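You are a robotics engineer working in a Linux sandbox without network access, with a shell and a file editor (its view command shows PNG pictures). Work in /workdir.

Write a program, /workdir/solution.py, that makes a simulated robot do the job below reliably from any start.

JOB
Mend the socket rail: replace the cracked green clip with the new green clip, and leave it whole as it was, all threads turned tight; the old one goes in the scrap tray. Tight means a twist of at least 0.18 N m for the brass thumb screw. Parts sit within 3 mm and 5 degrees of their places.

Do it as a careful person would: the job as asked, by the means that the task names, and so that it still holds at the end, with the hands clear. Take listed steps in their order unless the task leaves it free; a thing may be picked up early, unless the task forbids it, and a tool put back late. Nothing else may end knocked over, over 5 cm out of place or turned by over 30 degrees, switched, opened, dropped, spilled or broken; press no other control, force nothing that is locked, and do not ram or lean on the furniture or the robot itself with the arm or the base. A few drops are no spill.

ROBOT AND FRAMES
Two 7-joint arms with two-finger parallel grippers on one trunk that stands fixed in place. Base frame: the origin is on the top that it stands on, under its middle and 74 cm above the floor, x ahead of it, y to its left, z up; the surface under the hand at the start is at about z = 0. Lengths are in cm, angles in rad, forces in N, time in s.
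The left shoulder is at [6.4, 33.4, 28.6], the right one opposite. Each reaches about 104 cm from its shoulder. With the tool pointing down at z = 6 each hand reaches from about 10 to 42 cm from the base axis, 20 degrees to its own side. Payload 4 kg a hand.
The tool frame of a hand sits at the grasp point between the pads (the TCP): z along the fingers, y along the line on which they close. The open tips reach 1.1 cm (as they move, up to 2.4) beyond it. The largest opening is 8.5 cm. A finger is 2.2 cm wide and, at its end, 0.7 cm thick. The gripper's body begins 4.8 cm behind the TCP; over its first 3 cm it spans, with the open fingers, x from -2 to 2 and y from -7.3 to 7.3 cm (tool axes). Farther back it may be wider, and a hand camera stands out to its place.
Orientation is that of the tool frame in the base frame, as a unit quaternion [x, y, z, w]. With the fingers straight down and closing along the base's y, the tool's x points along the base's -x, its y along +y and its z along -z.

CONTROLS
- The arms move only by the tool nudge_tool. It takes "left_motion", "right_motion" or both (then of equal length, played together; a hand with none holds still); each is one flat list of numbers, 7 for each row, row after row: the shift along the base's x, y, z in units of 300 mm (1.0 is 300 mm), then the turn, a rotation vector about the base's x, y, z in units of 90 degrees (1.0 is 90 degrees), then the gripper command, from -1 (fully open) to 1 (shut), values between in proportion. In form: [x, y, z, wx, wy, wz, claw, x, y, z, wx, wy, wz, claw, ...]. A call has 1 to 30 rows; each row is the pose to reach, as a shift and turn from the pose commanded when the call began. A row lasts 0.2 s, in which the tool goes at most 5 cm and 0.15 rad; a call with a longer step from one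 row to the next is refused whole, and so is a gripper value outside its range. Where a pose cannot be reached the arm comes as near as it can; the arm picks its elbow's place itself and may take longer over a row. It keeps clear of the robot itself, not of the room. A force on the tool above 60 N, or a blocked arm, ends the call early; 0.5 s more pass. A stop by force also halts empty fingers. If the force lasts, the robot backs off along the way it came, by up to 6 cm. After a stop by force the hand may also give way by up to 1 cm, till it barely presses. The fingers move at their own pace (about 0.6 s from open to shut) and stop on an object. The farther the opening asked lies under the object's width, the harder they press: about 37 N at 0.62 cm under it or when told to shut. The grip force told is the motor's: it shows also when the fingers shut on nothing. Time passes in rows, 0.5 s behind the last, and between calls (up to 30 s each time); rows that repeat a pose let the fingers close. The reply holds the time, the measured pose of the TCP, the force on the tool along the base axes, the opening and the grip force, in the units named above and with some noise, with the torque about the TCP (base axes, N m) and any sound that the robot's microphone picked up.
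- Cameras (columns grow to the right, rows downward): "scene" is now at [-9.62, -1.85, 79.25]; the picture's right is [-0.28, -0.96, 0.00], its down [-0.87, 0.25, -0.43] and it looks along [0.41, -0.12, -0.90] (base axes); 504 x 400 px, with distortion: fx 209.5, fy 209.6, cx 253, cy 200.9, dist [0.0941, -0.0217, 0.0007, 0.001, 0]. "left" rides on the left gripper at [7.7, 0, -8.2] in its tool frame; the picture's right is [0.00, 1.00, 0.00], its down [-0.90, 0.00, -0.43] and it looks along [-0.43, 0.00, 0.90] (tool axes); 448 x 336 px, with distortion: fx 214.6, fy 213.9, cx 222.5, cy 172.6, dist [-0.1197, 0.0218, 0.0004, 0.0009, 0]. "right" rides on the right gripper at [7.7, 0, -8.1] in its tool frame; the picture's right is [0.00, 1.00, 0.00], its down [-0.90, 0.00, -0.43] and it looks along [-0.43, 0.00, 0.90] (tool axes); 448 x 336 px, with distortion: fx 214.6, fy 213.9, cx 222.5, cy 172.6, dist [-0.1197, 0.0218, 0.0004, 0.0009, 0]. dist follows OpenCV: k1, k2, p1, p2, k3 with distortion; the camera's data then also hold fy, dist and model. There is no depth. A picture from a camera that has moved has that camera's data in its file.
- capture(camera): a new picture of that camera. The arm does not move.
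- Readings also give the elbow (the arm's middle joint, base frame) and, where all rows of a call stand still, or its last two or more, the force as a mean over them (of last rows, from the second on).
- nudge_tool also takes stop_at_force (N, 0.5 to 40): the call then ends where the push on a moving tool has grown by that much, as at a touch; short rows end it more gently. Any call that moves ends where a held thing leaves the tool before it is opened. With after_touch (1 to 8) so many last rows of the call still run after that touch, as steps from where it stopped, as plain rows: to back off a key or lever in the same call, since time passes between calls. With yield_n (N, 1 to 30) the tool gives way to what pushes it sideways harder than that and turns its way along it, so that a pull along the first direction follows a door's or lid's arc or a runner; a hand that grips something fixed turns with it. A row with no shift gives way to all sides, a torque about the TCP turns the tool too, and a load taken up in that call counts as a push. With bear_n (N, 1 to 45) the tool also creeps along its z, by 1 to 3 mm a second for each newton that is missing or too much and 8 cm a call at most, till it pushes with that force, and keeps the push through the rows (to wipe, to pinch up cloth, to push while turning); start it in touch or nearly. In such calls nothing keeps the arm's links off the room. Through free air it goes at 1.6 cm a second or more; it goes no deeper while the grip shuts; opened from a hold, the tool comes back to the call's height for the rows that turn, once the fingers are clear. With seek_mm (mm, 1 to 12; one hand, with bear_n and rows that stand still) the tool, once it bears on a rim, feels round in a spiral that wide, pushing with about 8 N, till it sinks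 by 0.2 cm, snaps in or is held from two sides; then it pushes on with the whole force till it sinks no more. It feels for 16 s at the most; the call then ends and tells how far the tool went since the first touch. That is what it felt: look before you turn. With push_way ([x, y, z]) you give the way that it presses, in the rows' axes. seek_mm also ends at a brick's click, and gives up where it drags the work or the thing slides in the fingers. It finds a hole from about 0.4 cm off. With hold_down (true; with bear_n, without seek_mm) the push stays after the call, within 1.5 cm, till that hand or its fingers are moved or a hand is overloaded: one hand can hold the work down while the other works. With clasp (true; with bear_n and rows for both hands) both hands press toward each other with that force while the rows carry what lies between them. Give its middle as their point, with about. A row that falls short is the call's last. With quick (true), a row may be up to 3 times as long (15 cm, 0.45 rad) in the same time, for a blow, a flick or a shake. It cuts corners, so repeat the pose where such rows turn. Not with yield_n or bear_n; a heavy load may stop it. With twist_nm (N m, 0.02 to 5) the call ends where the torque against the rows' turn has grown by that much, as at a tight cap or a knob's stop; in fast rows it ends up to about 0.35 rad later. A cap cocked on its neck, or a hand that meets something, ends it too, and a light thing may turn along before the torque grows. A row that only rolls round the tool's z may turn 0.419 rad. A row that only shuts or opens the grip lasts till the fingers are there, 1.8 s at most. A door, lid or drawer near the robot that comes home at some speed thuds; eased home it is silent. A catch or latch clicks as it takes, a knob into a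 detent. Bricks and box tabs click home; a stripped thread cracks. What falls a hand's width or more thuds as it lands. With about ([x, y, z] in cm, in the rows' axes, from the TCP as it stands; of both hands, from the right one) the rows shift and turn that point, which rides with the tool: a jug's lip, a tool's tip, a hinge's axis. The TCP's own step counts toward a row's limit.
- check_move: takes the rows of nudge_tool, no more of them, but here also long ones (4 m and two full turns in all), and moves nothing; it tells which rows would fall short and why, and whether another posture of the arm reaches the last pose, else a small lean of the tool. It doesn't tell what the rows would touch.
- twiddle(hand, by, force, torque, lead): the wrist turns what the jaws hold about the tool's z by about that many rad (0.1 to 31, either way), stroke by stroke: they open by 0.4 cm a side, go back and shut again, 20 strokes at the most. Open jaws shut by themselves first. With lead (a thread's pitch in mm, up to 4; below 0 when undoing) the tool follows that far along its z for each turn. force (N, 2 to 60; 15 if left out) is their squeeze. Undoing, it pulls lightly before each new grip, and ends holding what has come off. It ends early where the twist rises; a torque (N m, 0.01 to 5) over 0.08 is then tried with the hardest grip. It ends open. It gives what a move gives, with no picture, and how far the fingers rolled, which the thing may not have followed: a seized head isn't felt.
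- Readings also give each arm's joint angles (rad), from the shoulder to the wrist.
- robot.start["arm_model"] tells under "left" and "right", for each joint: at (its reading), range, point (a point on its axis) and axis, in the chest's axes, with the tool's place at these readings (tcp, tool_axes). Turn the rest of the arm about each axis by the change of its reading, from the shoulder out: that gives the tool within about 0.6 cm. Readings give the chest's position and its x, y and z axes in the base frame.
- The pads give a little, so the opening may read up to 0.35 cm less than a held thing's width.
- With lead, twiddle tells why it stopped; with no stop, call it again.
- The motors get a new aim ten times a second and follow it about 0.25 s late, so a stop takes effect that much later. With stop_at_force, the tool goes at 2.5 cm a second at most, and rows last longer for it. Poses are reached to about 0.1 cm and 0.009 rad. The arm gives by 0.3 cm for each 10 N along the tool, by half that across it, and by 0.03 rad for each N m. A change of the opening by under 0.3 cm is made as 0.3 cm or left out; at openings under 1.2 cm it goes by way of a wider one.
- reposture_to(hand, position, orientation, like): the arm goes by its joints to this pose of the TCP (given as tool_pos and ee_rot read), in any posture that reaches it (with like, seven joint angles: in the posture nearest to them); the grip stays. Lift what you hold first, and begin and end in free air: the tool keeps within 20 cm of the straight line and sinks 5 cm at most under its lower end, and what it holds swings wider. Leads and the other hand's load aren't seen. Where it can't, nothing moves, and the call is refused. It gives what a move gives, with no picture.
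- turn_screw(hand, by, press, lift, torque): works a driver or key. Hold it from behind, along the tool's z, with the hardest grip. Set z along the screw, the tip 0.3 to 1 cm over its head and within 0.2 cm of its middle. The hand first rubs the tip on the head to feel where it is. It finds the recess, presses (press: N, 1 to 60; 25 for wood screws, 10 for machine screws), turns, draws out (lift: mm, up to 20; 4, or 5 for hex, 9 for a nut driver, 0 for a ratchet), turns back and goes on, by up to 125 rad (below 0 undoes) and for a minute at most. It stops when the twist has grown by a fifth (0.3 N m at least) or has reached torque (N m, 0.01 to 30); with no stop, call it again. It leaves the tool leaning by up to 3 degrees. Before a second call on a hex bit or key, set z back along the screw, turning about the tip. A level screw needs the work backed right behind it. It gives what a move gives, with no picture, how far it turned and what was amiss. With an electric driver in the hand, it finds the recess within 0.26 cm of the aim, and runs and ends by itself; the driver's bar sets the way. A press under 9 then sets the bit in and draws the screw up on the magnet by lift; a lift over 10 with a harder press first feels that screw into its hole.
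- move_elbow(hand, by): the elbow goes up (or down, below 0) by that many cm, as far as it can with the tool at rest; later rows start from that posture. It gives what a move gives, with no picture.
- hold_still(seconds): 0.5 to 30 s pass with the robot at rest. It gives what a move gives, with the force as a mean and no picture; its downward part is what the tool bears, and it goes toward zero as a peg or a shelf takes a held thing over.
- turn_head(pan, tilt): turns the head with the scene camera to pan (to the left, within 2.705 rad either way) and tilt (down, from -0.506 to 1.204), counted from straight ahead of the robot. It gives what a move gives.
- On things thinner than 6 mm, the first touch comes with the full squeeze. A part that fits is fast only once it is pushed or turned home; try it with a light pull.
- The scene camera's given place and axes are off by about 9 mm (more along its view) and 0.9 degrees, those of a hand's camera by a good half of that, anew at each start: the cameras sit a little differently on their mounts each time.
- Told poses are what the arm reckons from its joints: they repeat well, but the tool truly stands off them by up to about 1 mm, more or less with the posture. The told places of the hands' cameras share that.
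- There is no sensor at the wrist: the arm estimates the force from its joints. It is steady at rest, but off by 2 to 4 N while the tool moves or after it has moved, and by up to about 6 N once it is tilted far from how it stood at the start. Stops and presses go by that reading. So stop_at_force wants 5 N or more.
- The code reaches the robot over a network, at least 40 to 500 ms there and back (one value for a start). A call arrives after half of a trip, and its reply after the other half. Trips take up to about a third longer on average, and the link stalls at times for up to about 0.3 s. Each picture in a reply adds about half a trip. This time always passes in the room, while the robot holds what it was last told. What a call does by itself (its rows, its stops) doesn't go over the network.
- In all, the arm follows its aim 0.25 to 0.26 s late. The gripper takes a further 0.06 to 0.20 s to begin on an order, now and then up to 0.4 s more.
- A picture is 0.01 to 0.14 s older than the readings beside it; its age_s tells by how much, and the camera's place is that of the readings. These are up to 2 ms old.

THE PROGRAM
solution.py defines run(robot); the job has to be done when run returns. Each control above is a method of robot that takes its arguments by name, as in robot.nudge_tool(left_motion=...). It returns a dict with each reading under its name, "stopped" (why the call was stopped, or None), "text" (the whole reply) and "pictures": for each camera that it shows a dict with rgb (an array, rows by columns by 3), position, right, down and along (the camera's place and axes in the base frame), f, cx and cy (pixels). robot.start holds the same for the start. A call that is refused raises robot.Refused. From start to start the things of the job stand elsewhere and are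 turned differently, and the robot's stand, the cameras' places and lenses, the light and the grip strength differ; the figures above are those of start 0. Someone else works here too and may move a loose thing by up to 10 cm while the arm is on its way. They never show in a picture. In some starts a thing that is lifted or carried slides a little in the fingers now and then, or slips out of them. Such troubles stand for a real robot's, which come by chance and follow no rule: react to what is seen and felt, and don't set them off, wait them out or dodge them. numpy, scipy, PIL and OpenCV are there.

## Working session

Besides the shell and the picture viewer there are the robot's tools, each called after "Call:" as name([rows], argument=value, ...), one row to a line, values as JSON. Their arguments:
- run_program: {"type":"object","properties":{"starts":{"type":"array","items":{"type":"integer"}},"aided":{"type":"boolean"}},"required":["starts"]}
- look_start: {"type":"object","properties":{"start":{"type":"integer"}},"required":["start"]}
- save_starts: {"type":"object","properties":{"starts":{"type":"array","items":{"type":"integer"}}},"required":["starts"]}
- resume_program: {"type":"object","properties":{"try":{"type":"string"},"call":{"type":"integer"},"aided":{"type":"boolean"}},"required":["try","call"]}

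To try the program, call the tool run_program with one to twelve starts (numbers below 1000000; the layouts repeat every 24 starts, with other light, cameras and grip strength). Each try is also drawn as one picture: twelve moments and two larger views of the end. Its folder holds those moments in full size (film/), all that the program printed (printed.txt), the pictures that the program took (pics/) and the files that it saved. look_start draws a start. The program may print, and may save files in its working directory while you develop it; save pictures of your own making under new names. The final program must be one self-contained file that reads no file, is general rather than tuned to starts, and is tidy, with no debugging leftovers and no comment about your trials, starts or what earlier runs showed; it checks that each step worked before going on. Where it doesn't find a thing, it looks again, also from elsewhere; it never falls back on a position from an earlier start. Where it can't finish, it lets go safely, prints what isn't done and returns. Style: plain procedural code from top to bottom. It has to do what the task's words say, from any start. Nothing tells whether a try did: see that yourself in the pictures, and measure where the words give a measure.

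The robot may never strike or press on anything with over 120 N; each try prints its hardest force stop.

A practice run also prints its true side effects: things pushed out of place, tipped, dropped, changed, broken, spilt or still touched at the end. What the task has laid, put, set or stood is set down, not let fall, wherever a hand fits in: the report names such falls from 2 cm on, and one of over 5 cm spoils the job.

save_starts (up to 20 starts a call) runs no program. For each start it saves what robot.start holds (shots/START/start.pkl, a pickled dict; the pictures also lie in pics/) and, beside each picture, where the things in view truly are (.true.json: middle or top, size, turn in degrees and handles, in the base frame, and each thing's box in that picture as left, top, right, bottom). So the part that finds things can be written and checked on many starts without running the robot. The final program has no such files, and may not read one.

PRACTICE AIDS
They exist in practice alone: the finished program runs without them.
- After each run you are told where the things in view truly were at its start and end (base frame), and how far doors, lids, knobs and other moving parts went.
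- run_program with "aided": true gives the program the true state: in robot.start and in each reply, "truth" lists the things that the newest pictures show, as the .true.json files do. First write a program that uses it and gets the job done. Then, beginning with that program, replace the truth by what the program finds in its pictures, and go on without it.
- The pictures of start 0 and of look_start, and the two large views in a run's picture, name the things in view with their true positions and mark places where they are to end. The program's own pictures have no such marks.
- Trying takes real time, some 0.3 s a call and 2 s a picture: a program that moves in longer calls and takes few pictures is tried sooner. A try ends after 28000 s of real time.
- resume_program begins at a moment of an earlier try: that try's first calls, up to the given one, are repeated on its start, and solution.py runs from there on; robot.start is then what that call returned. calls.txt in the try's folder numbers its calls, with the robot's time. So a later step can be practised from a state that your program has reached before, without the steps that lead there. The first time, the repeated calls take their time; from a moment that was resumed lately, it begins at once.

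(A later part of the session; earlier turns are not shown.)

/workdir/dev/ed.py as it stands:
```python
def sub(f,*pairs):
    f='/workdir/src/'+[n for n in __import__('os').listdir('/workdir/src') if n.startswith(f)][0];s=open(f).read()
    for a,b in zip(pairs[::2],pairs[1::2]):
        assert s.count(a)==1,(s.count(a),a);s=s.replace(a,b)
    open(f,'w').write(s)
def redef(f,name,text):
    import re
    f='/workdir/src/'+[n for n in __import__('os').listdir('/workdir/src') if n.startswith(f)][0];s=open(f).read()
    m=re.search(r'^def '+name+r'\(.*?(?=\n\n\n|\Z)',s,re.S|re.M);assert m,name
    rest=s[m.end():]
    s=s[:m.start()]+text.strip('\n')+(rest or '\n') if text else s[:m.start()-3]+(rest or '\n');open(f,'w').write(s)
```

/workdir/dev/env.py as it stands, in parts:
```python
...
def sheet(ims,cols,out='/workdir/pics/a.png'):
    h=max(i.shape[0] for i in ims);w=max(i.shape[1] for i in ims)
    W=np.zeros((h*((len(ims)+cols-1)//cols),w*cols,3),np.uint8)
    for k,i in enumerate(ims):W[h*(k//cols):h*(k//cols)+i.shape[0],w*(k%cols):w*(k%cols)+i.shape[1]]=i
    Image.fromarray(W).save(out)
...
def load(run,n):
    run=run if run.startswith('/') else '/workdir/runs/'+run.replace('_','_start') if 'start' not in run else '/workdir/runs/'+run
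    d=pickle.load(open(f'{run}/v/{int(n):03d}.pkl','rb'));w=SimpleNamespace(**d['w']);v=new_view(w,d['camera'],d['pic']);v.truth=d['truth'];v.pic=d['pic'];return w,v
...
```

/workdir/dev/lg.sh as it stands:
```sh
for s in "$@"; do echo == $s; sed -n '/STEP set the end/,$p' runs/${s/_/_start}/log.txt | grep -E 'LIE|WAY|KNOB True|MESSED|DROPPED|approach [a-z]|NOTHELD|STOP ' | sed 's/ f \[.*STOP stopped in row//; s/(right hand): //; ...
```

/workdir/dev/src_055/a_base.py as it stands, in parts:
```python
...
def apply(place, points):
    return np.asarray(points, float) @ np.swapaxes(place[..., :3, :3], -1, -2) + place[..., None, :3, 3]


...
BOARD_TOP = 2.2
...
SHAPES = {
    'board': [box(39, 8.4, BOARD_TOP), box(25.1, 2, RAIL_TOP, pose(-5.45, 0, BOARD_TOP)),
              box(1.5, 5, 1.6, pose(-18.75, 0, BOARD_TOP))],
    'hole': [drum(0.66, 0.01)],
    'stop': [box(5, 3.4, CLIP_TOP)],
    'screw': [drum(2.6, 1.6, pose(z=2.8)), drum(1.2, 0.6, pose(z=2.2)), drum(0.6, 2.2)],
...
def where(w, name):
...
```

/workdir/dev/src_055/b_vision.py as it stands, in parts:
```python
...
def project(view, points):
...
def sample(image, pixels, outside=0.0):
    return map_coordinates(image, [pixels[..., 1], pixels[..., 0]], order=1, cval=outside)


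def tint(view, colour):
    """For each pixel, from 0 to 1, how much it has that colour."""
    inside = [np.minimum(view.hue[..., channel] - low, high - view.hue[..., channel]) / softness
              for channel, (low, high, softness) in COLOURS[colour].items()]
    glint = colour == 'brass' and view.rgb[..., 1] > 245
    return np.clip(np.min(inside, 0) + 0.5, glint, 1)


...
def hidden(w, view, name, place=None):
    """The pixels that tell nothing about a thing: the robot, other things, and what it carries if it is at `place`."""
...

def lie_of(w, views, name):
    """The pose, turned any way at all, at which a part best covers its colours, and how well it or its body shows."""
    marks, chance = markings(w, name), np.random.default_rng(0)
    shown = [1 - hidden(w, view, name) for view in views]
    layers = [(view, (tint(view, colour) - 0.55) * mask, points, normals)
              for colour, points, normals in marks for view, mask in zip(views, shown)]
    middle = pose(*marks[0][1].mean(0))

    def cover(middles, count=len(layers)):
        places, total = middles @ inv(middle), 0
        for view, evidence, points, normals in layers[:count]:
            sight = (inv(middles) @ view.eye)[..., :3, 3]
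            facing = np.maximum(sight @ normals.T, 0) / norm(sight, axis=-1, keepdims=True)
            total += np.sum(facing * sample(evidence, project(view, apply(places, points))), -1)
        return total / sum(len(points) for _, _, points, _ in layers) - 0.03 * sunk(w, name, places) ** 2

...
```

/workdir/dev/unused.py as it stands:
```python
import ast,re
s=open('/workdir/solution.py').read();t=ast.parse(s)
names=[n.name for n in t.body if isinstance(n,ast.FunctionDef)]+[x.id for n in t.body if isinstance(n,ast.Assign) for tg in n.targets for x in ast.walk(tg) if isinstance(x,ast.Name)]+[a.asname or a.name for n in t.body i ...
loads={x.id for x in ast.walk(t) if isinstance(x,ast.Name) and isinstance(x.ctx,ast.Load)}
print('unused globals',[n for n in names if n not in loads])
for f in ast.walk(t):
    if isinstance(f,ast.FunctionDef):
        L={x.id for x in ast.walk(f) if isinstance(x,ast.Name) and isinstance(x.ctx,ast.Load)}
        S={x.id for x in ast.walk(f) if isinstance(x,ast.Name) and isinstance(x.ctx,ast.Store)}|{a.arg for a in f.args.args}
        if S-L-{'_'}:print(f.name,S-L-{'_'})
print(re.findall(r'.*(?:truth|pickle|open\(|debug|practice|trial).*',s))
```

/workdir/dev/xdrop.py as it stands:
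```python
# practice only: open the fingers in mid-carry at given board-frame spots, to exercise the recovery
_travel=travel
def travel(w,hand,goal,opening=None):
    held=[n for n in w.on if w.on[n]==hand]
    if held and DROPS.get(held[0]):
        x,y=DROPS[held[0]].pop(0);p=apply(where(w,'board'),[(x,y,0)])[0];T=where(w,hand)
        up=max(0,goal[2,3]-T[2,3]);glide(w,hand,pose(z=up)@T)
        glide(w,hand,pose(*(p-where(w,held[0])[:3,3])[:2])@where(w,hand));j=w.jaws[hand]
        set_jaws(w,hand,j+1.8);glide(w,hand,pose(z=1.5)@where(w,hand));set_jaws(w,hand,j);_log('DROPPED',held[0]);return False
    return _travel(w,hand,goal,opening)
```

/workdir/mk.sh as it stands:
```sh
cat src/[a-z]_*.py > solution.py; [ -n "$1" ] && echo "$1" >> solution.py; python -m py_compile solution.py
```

```bash
cd /workdir; tail -3 runs/055_start9/solution.py > dev/xdrop_steps.py; bash mk.sh "$(cat dev/xdrop.py dev/xdrop_steps.py)"; tail -4 solution.py | cut -c1-100
```

```text
    return _travel(w,hand,goal,opening)
_R=np.random.default_rng();DROPS={}
def _arm(w): DROPS['stop']=[(_R.uniform(12,18),np.sign((inv(where(w,'board'))@free_places(w,'stop',o
STEPS[2:]=[('a',_arm),STEPS[2],('a',_arm),STEPS[8],('a',_arm),STEPS[2],('a',_arm),STEPS[8]]
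```

Call:
run_program(starts=[9,13,5,14], aided=true)

```text
start 9: the program ran to its end; ended at 838 s after 361 calls; force stops 0; side effects: none; picture: runs/056_start9/film.png
truly, at the start (base frame, cm): socket rail board middle [43.7, 34.0, 1.9], turned -129.0 degrees; red clip middle [53.9, 46.5, 3.6], turned -129.0 degrees; red-banded socket middle [53.9, 46.5, 5.6], turned -129.0 degrees; white clip middle [51.5, 43.5, 3.6], turned -129.0 degrees; white-banded socket middle [51.5, 43.5, 5.6], turned -129.0 degrees; yellow clip middle [49.1, 40.6, 3.6], turned -129.0 degrees; yellow-banded socket middle [49.1, 40.6, 5.6], turned -129.0 degrees; green clip middle [35.7, 48.2, 1.4], turned -137.0 degrees; green-banded socket middle [46.7, 37.6, 5.6], turned -129.0 degrees; orange clip middle [44.3, 34.7, 3.6], turned -129.0 degrees; orange-banded socket middle [44.3, 34.7, 5.6], turned -129.0 degrees; blue clip middle [41.8, 31.7, 3.6], turned -129.0 degrees; blue-banded socket middle [41.8, 31.7, 5.6], turned -129.0 degrees; end stop middle [39.0, 28.3, 3.0], turned -129.0 degrees; brass thumb screw middle [38.3, 27.4, 3.8], turned -129.0 degrees; cracked green clip middle [46.7, 37.6, 3.6], turned -129.0 degrees
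truly, at the end (base frame, cm): socket rail board middle [43.7, 34.0, 1.9], turned -129.0 degrees; red clip middle [53.9, 46.5, 3.6], turned -129.0 degrees; red-banded socket middle [53.9, 46.5, 5.6], turned -129.0 degrees; white clip middle [51.5, 43.5, 3.6], turned -129.0 degrees; white-banded socket middle [51.5, 43.5, 5.6], turned -129.0 degrees; yellow clip middle [49.1, 40.6, 3.6], turned -129.0 degrees; yellow-banded socket middle [49.1, 40.6, 5.6], turned -129.0 degrees; green clip middle [35.7, 48.2, 1.4], turned -137.0 degrees; green-banded socket middle [46.7, 37.6, 5.6], turned -129.0 degrees; orange clip middle [44.3, 34.7, 3.6], turned -129.0 degrees; orange-banded socket middle [44.2, 34.7, 5.6], turned -129.0 degrees; blue clip middle [41.8, 31.7, 3.6], turned -129.0 degrees; blue-banded socket middle [41.8, 31.7, 5.6], turned -129.0 degrees; end stop middle [30.3, 25.8, 1.7], turned -127.0 degrees; brass thumb screw middle [28.5, 25.7, 1.5], turned 60.0 degrees; cracked green clip middle [46.7, 37.6, 3.6], turned -129.0 degrees
Stopped because the end stop has fallen and is nowhere to be seen. Not done: set the end stop aside; a; put the end stop back

start 13: the program ran to its end; ended at 483 s after 177 calls; force stops 0; side effects: none; picture: runs/056_start13/film.png
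truly, at the start (base frame, cm): socket rail board middle [35.3, 30.0, 1.9], turned -120.0 degrees; red clip middle [43.3, 44.1, 3.6], turned -120.0 degrees; red-banded socket middle [43.3, 44.1, 5.6], turned -120.0 degrees; white clip middle [41.4, 40.7, 3.6], turned -120.0 degrees; white-banded socket middle [41.4, 40.7, 5.6], turned -120.0 degrees; yellow clip middle [39.5, 37.4, 3.6], turned -120.0 degrees; yellow-banded socket middle [39.5, 37.4, 5.6], turned -120.0 degrees; green clip middle [22.6, 43.7, 1.4], turned -90.0 degrees; green-banded socket middle [37.6, 34.1, 5.6], turned -120.0 degrees; orange clip middle [35.8, 30.8, 3.6], turned -120.0 degrees; orange-banded socket middle [35.8, 30.8, 5.6], turned -120.0 degrees; blue clip middle [33.9, 27.5, 3.6], turned -120.0 degrees; blue-banded socket middle [33.9, 27.5, 5.6], turned -120.0 degrees; end stop middle [31.7, 23.6, 3.0], turned -120.0 degrees; brass thumb screw middle [31.2, 22.7, 3.8], turned -120.0 degrees; cracked green clip middle [37.6, 34.1, 3.6], turned -120.0 degrees
truly, at the end (base frame, cm): socket rail board middle [35.0, 30.2, 1.9], turned -121.0 degrees; red clip middle [43.2, 44.0, 3.6], turned -121.0 degrees; red-banded socket middle [43.2, 44.0, 5.6], turned -121.0 degrees; white clip middle [41.3, 40.7, 3.6], turned -121.0 degrees; white-banded socket middle [41.3, 40.7, 5.6], turned -121.0 degrees; yellow clip middle [39.3, 37.5, 3.6], turned -121.0 degrees; yellow-banded socket middle [39.3, 37.5, 5.6], turned -121.0 degrees; green clip middle [22.6, 43.7, 1.4], turned -90.0 degrees; green-banded socket middle [37.4, 34.2, 5.6], turned -121.0 degrees; orange clip middle [35.4, 31.0, 3.6], turned -121.0 degrees; orange-banded socket middle [35.4, 31.0, 5.6], turned -121.0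 degrees; blue clip middle [33.4, 27.7, 3.6], turned -121.0 degrees; blue-banded socket middle [33.4, 27.7, 5.6], turned -121.0 degrees; end stop middle [22.4, 19.2, 1.7], turned -118.0 degrees; brass thumb screw middle [20.6, 18.8, 1.5], turned 89.0 degrees; cracked green clip middle [37.4, 34.2, 3.6], turned -121.0 degrees
Stopped because the end stop has fallen and is nowhere to be seen. Not done: set the end stop aside; a; put the end stop back; a; set the end stop aside; a; put the end stop back

start 5: the program ran to its end; ended at 904 s after 413 calls; force stops 0; side effects: none; picture: runs/056_start5/film.png
truly, at the start (base frame, cm): socket rail board middle [26.4, 25.2, 1.9], turned -102.0 degrees; red clip middle [29.7, 41.0, 3.6], turned -102.0 degrees; red-banded socket middle [29.7, 41.0, 5.6], turned -102.0 degrees; white clip middle [28.9, 37.3, 3.6], turned -102.0 degrees; white-banded socket middle [28.9, 37.3, 5.6], turned -102.0 degrees; yellow clip middle [28.1, 33.5, 3.6], turned -102.0 degrees; yellow-banded socket middle [28.1, 33.5, 5.6], turned -102.0 degrees; green clip middle [4.7, 51.5, 1.4], turned -81.0 degrees; green-banded socket middle [27.4, 29.8, 5.6], turned -102.0 degrees; orange clip middle [26.6, 26.1, 3.6], turned -102.0 degrees; orange-banded socket middle [26.6, 26.1, 5.6], turned -102.0 degrees; blue clip middle [25.8, 22.3, 3.6], turned -102.0 degrees; blue-banded socket middle [25.8, 22.3, 5.6], turned -102.0 degrees; end stop middle [24.9, 18.0, 3.0], turned -102.0 degrees; brass thumb screw middle [24.7, 16.9, 3.8], turned -102.0 degrees; cracked green clip middle [27.4, 29.8, 3.6], turned -102.0 degrees
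truly, at the end (base frame, cm): socket rail board middle [26.3, 25.3, 1.9], turned -102.0 degrees; red clip middle [29.7, 41.0, 3.6], turned -102.0 degrees; red-banded socket middle [29.7, 41.0, 5.6], turned -102.0 degrees; white clip middle [28.9, 37.3, 3.6], turned -102.0 degrees; white-banded socket middle [28.9, 37.3, 5.6], turned -102.0 degrees; yellow clip middle [28.1, 33.6, 3.6], turned -102.0 degrees; yellow-banded socket middle [28.1, 33.6, 5.6], turned -102.0 degrees; green clip middle [4.7, 51.5, 1.4], turned -81.0 degrees; green-banded socket middle [27.3, 29.8, 5.6], turned -102.0 degrees; orange clip middle [26.5, 26.1, 3.6], turned -102.0 degrees; orange-banded socket middle [26.5, 26.1, 5.6], turned -102.0 degrees; blue clip middle [25.7, 22.4, 3.6], turned -102.0 degrees; blue-banded socket middle [25.7, 22.4, 5.6], turned -102.0 degrees; end stop middle [23.7, 13.0, 3.0], turned -102.0 degrees; brass thumb screw middle [23.4, 11.8, 4.4], turned 68.0 degrees; cracked green clip middle [27.3, 29.8, 3.6], turned -102.0 degrees
The socket rail is mended.

start 14: the program ran to its end; ended at 936 s after 394 calls; force stops 0; side effects: none; picture: runs/056_start14/film.png
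truly, at the start (base frame, cm): socket rail board middle [26.2, 20.0, 1.9], turned -115.0 degrees; red clip middle [32.9, 34.6, 3.6], turned -115.0 degrees; red-banded socket middle [32.9, 34.6, 5.6], turned -115.0 degrees; white clip middle [31.3, 31.1, 3.6], turned -115.0 degrees; white-banded socket middle [31.3, 31.1, 5.6], turned -115.0 degrees; yellow clip middle [29.7, 27.7, 3.6], turned -115.0 degrees; yellow-banded socket middle [29.7, 27.7, 5.6], turned -115.0 degrees; green clip middle [21.2, 53.5, 1.4], turned -68.0 degrees; green-banded socket middle [28.1, 24.2, 5.6], turned -115.0 degrees; orange clip middle [26.5, 20.8, 3.6], turned -115.0 degrees; orange-banded socket middle [26.5, 20.8, 5.6], turned -115.0 degrees; blue clip middle [24.9, 17.3, 3.6], turned -115.0 degrees; blue-banded socket middle [24.9, 17.3, 5.6], turned -115.0 degrees; end stop middle [23.1, 13.3, 3.0], turned -115.0 degrees; brass thumb screw middle [22.6, 12.3, 3.8], turned -115.0 degrees; cracked green clip middle [28.1, 24.2, 3.6], turned -115.0 degrees
truly, at the end (base frame, cm): socket rail board middle [26.0, 20.1, 1.9], turned -115.0 degrees; red clip middle [32.8, 34.5, 3.6], turned -115.0 degrees; red-banded socket middle [32.8, 34.6, 5.6], turned -115.0 degrees; white clip middle [31.2, 31.1, 3.6], turned -115.0 degrees; white-banded socket middle [31.2, 31.1, 5.6], turned -115.0 degrees; yellow clip middle [29.6, 27.6, 3.6], turned -115.0 degrees; yellow-banded socket middle [29.6, 27.7, 5.6], turned -115.0 degrees; green-banded socket middle [28.0, 24.3, 5.6], turned -115.0 degrees; orange clip middle [26.3, 20.8, 3.6], turned -115.0 degrees; orange-banded socket middle [26.4, 20.8, 5.6], turned -115.0 degrees; blue clip middle [24.7, 17.3, 3.6], turned -115.0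 degrees; blue-banded socket middle [24.8, 17.4, 5.6], turned -115.0 degrees; end stop middle [20.7, 8.9, 3.0], turned -115.0 degrees; brass thumb screw middle [20.2, 8.0, 4.4], turned 50.0 degrees; cracked green clip middle [28.0, 24.2, 3.6], turned -115.0 degrees; scrap tray top [15.5, -13.0, 0.4], turned -90.0 degrees
The socket rail is mended.
```

```bash
cd /workdir; cat src/[a-e]_*.py > solution.py; bash dev/lg.sh 056_9 056_13 056_5 056_14; grep -c leant runs/056_*/log.txt; grep LIE runs/056_start9/log.txt | tail -4;  grep LIE runs/056_start13/log.txt | tail -4
```

```text
== 056_9
stop (R180, 0)|DROPPED stop|NOTHELD stop 2.83|v20 stop 0.017 l 91 T( 90, -129.0)|stop (R-90, 78)|v27 stop 0.041 l 7 T( 4, -127.0)|stop (R180, 0)|DROPPED at [[15.27, -4.74]]|stop (R180, 0)|DROPPED stop|NOTHELD stop 2.83|v37 stop 0.025 l 88 T( 90, -111.0)|stop (R-90, 78)|v44 stop 0.047 l 5 T( 1, -129.0)|stop (R180, 0)|#225 r travel/travel [24.26, 34.85, 6.62] 6 the held thing left the tool; the commanded pose is|NOTHELD stop 2.91|v50 stop 0.066 l 9 T( 4, -124.0)|stop (R180, 0)|DROPPED at [[15.27, -3.36]]|stop (R180, 0)|DROPPED stop|NOTHELD stop 2.83|v68 stop 0.010 l 93 T( 90, -127.0)|v72 stop 0.010 l 91 T( 90, -127.0)|v76 stop 0.009 l 93 T( 90, -127.0)|v80 stop 0.009 l 93 T( 90, -127.0)
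== 056_13
stop (R180, 0)|DROPPED stop|NOTHELD stop 2.85|v19 stop 0.007 l 91 T( 90, -118.0)|v23 stop 0.007 l 91 T( 90, -118.0)|v27 stop 0.008 l 89 T( 90, -118.0)|v31 stop 0.006 l 93 T( 90, -118.0)
== 056_5
stop (L0, 0)|DROPPED stop|NOTHELD stop 2.84|v19 stop 0.051 l 3 T( 0, -101.0)|stop (R180, 0)|DROPPED at [[13.72, 4.07]]|stop (R180, 0)|DROPPED stop|NOTHELD stop 2.84|v29 stop 0.028 l 88 T( 90, -117.0)|stop (R-90, -68)|v36 stop 0.046 l 6 T( 1, 165.0)|stop (L180, 0)|DROPPED at [[17.25, 3.42]]|stop (L180, 0)|DROPPED stop|NOTHELD stop 2.84|v48 stop 0.039 l 9 T( 0, -114.0)|stop (L0, 0)|DROPPED at [[17.04, 5.6]]|stop (L0, 0)|DROPPED stop|NOTHELD stop 2.84|v58 stop 0.040 l 92 T( 90, -106.0)|stop (R-90, -68)|v65 stop 0.057 l 93 T( 90, 166.0)|stop (L90, 43)|#362 l set_down/lower [33.06, 4.66, 2.37] 8 force|v72 stop 0.052 l 1 T( 0, -57.0)|stop (L0, 0)
== 056_14
stop (L0, 0)|DROPPED stop|NOTHELD stop 2.83|v20 stop 0.027 l 94 T( 90, -132.0)|stop (R90, 43)|#120 r set_down/lower [30.63, 0.45, 2.3] 8 force|v27 stop 0.068 l 8 T( 4, 20.0)|stop (L180, 0)|DROPPED at [[17.63, 3.24]]|stop (L180, 0)|DROPPED stop|NOTHELD stop 2.83|v37 stop 0.044 l 4 T( 0, -113.0)|stop (R180, 0)|DROPPED at [[15.86, -3.84]]|stop (R180, 0)|DROPPED stop|NOTHELD stop 2.83|v49 stop 0.053 l 9 T( 0, -114.0)|stop (L0, 0)|#267 l set_down/lower [26.34, 0.01, 2.6] 8 force|DROPPED at [[15.55, 4.41]]|stop (L0, 0)|DROPPED stop|NOTHELD stop 2.83|v59 stop 0.051 l 98 T( 90, -127.0)|stop (L90, 61)|v66 stop 0.041 l 19 T( 14, -69.0)|stop (R90, 18)|v73 stop 0.050 l 10 T( 10, 32.0)|stop (R180, 0)
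runs/056_start13/log.txt:0
runs/056_start14/log.txt:0
runs/056_start5/log.txt:0
runs/056_start9/log.txt:0
 738.0 LIE v68 stop score 0.010 [30.18, 25.67, 1.53] lean 93 yaw -126 TRUE ([30.3, 25.8, 1.7], 90, -127.0)
 769.9 LIE v72 stop score 0.010 [30.17, 25.63, 1.48] lean 91 yaw -127 TRUE ([30.3, 25.8, 1.7], 90, -127.0)
 807.0 LIE v76 stop score 0.009 [30.21, 25.72, 1.55] lean 93 yaw -125 TRUE ([30.3, 25.8, 1.7], 90, -127.0)
 837.6 LIE v80 stop score 0.009 [30.18, 25.64, 1.54] lean 93 yaw -127 TRUE ([30.3, 25.8, 1.7], 90, -127.0)
 339.2 LIE v19 stop score 0.007 [22.22, 18.98, 1.59] lean 91 yaw -121 TRUE ([22.4, 19.2, 1.7], 90, -118.0)
 387.9 LIE v23 stop score 0.007 [22.23, 19.03, 1.59] lean 91 yaw -121 TRUE ([22.4, 19.2, 1.7], 90, -118.0)
 436.1 LIE v27 stop score 0.008 [22.33, 19.12, 1.56] lean 89 yaw -120 TRUE ([22.4, 19.2, 1.7], 90, -118.0)
 483.2 LIE v31 stop score 0.006 [22.2, 19.03, 1.61] lean 93 yaw -120 TRUE ([22.4, 19.2, 1.7], 90, -118.0)
```

```bash
cd /workdir; cat > /tmp/k.py <<'E'
exec(open('/workdir/dev/env.py').read())
ims=[]
for run,n in (('056_13',19),('056_9',68)):
  row=[];row2=[]
  for k in range(n-3,n+1):
    w,v=load(run,k);c=np.array(load(run,n)[1].truth['end stop']['centre'])
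    p=project(v,c[None])[0].astype(int);sl=(slice(max(p[1]-45,0),p[1]+45),slice(max(p[0]-55,0),p[0]+55))
    row.append(cv2.resize(((v.rgb/255)**.7*255)[sl].astype(np.uint8),None,fx=2.5,fy=2.5))
    row2.append(cv2.resize((np.dstack([tint(v,'brass'),tint(v,'grey'),hidden(w,v,'stop')])*255)[sl].astype(np.uint8),None,fx=2.5,fy=2.5))
  ims+=row+row2
sheet(ims,4)
E
python /tmp/k.py; cat dev/lie2.py
```

```text
# replay lie_of on all logged view sets, one line each
exec(open('/workdir/dev/env.py').read())
import re,os
from multiprocessing import Pool
exec(os.environ.get('X',''))
TN={'cracked': 'cracked green clip', 'new': 'green clip', 'stop': 'end stop','green socket':'green-banded socket','screw':'brass thumb screw'}
def one(j):
    run,n,name=j
    wv=[load(run,k) for k in range(n-3,n+1)];w=wv[-1][0];views=[v for _,v in wv];note(w,name,where(w,name),'table')
    P,s=lie_of(w,views,name);t=[v.truth[TN[name]] for v in views if TN[name] in v.truth]
    if bare(w,name): P=way_round(views,P)
    m=P[:3,3]+P[:3,2]*max(x.corners[:,2].max() for x in SHAPES[name])/2
    return '%s:%d%s s%.3f '%(run,n,'b'*bare(w,name),s)+('e%.1f l%.0f/%d'%(norm(m-t[-1]['centre']),np.degrees(lean_of(P)),t[-1]['tilt']) if t else '?')
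jobs=[('052_9',20,'screw'),('052_9',24,'screw')]
for f in sorted(glob.glob('/workdir/runs/*/log.txt')):
    for l in open(f):
        m=re.search(r'LIE v(\d+) (.*?) score',l)
        if m and os.path.exists(f[:-7]+'v/%03d.pkl'%int(m[1])): jobs.append((f.split('/')[-2].replace('start',''),int(m[1]),m[2]))
for name in sys.argv[1:]:
    with Pool(2) as p: print(name,' | '.join(p.map(one,[j for j in jobs if j[2]==name])))
```

View /workdir/pics/a.png

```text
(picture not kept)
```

```bash
cd /workdir; export OMP_NUM_THREADS=1 OPENBLAS_NUM_THREADS=1; (time python dev/lie2.py stop screw new cracked 'green socket') > /tmp/l0.txt 2>&1; tail -3 /tmp/l0.txt
```

```text
real	6m6.779s
user	10m56.664s
sys	0m29.934s
```

```bash
cd /workdir; python - <<'E'
import sys; sys.path.insert(0,'dev')
from ed import *
sub('b','''def lie_of(w, views, name):''','''def behind_board(w, view, points):
    """Whether the board hides these points from a view."""
    share = (BOARD_TOP - points[..., 2:]) / (view.eye[2, 3] - points[..., 2:])
    crossing = apply(inv(where(w, 'board')), points + share * (view.eye[:3, 3] - points))
    return (share[..., 0] > 0) & (abs(crossing) < SHAPES['board'][0].half)[..., :2].all(-1)


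def lie_of(w, views, name):''',
'''            sight = (inv(middles) @ view.eye)[..., :3, 3]
''','''            sight, spots = (inv(middles) @ view.eye)[..., :3, 3], apply(places, points)
''',
'''            total += np.sum(facing * sample(evidence, project(view, apply(places, points))), -1)''',
'''            total += np.sum(facing * ~behind_board(w, view, spots) * sample(evidence, project(view, spots)), -1)''')
E
export OMP_NUM_THREADS=1 OPENBLAS_NUM_THREADS=1; (time python dev/lie2.py stop screw new cracked 'green socket') > /tmp/l1.txt 2>&1; tail -3 /tmp/l1.txt
cat > dev/liecmp.py <<'E'
import re,sys,numpy as np
def rd(f):
    d={}
    for l in open(f):
        name=l.split(' 0')[0]
        for m in re.finditer(r'(\d+_\d+:\d+b?) s(-?[\d.]+) e([\d.]+) l(\d+)/(\d+)',l): d[name,m[1]]=(float(m[2]),float(m[3]),int(m[4]),int(m[5]))
    return d
a,b=rd(sys.argv[1]),rd(sys.argv[2])
for n in sorted({k[0] for k in a}):
    ks=[k for k in a if k[0]==n and k in b]
    le=lambda v:abs(min(v[2],180-v[2])-min(v[3],180-v[3]))
    print(n,len(ks),'median e',np.median([a[k][1] for k in ks]),np.median([b[k][1] for k in ks]),'mean lean err %.1f %.1f'%(np.mean([le(a[k]) for k in ks]),np.mean([le(b[k]) for k in ks])))
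    for k in ks:
        if min(a[k][0],b[k][0])<0.018 or max(a[k][1],b[k][1])>0.6 or max(le(a[k]),le(b[k]))>13: print('  ',k[1],a[k],b[k])
E
python dev/liecmp.py /tmp/l0.txt /tmp/l1.txt
```

```text
real	8m41.907s
user	15m56.698s
sys	0m35.240s
cracked 2 median e 0.30000000000000004 0.65 mean lean err 4.0 1.5
   036_119:30 (0.046, 0.2, 142, 140) (0.049, 1.1, 38, 140)
green socket 27 median e 0.2 0.2 mean lean err 3.7 3.7
   040_500:56 (0.059, 5.2, 90, 90) (0.059, 5.2, 90, 90)
new 13 median e 0.1 0.1 mean lean err 2.7 1.9
screw 67 median e 0.2 0.2 mean lean err 4.1 4.1
   052_2:66 (0.02, 2.3, 109, 0) (0.02, 2.3, 109, 0)
   052_5:73 (0.041, 1.4, 55, 0) (0.041, 1.4, 55, 0)
stop 121 median e 0.2 0.2 mean lean err 2.6 2.8
   038_119:6 (0.013, 0.2, 96, 90) (0.036, 0.3, 96, 90)
   055_13:20 (0.015, 0.3, 89, 90) (0.037, 0.4, 89, 90)
   055_2:29 (0.011, 0.1, 93, 90) (0.035, 0.1, 94, 90)
   055_2:33 (0.014, 0.1, 91, 90) (0.036, 0.2, 94, 90)
   055_6:77 (0.016, 0.3, 69, 90) (0.033, 0.2, 94, 90)
   055_6:84 (0.037, 0.5, 6, 10) (0.039, 0.7, 8, 10)
   055_6:94 (0.017, 0.1, 81, 90) (0.034, 0.4, 94, 90)
   055_9:20 (0.015, 0.2, 92, 90) (0.037, 0.3, 92, 90)
   056_13:19 (0.007, 0.3, 91, 90) (0.032, 0.3, 92, 90)
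   056_13:23 (0.007, 0.3, 91, 90) (0.031, 0.4, 91, 90)
   056_13:27 (0.008, 0.2, 89, 90) (0.032, 0.3, 93, 90)
   056_13:31 (0.006, 0.3, 93, 90) (0.031, 0.2, 93, 90)
   056_9:20 (0.017, 0.2, 91, 90) (0.035, 0.3, 93, 90)
   056_9:68 (0.01, 0.2, 93, 90) (0.035, 0.3, 92, 90)
   056_9:72 (0.01, 0.3, 91, 90) (0.035, 0.3, 93, 90)
   056_9:76 (0.009, 0.2, 93, 90) (0.035, 0.3, 93, 90)
   056_9:80 (0.009, 0.3, 93, 90) (0.035, 0.3, 92, 90)
```

```bash
cd /workdir; cat src/[a-e]_*.py > solution.py; python -m py_compile solution.py; awk 'length>120' solution.py; python dev/unused.py; cp solution.py dev/solution_057.py; cp -r src dev/src_057
```

```text
unused globals []
[]
```

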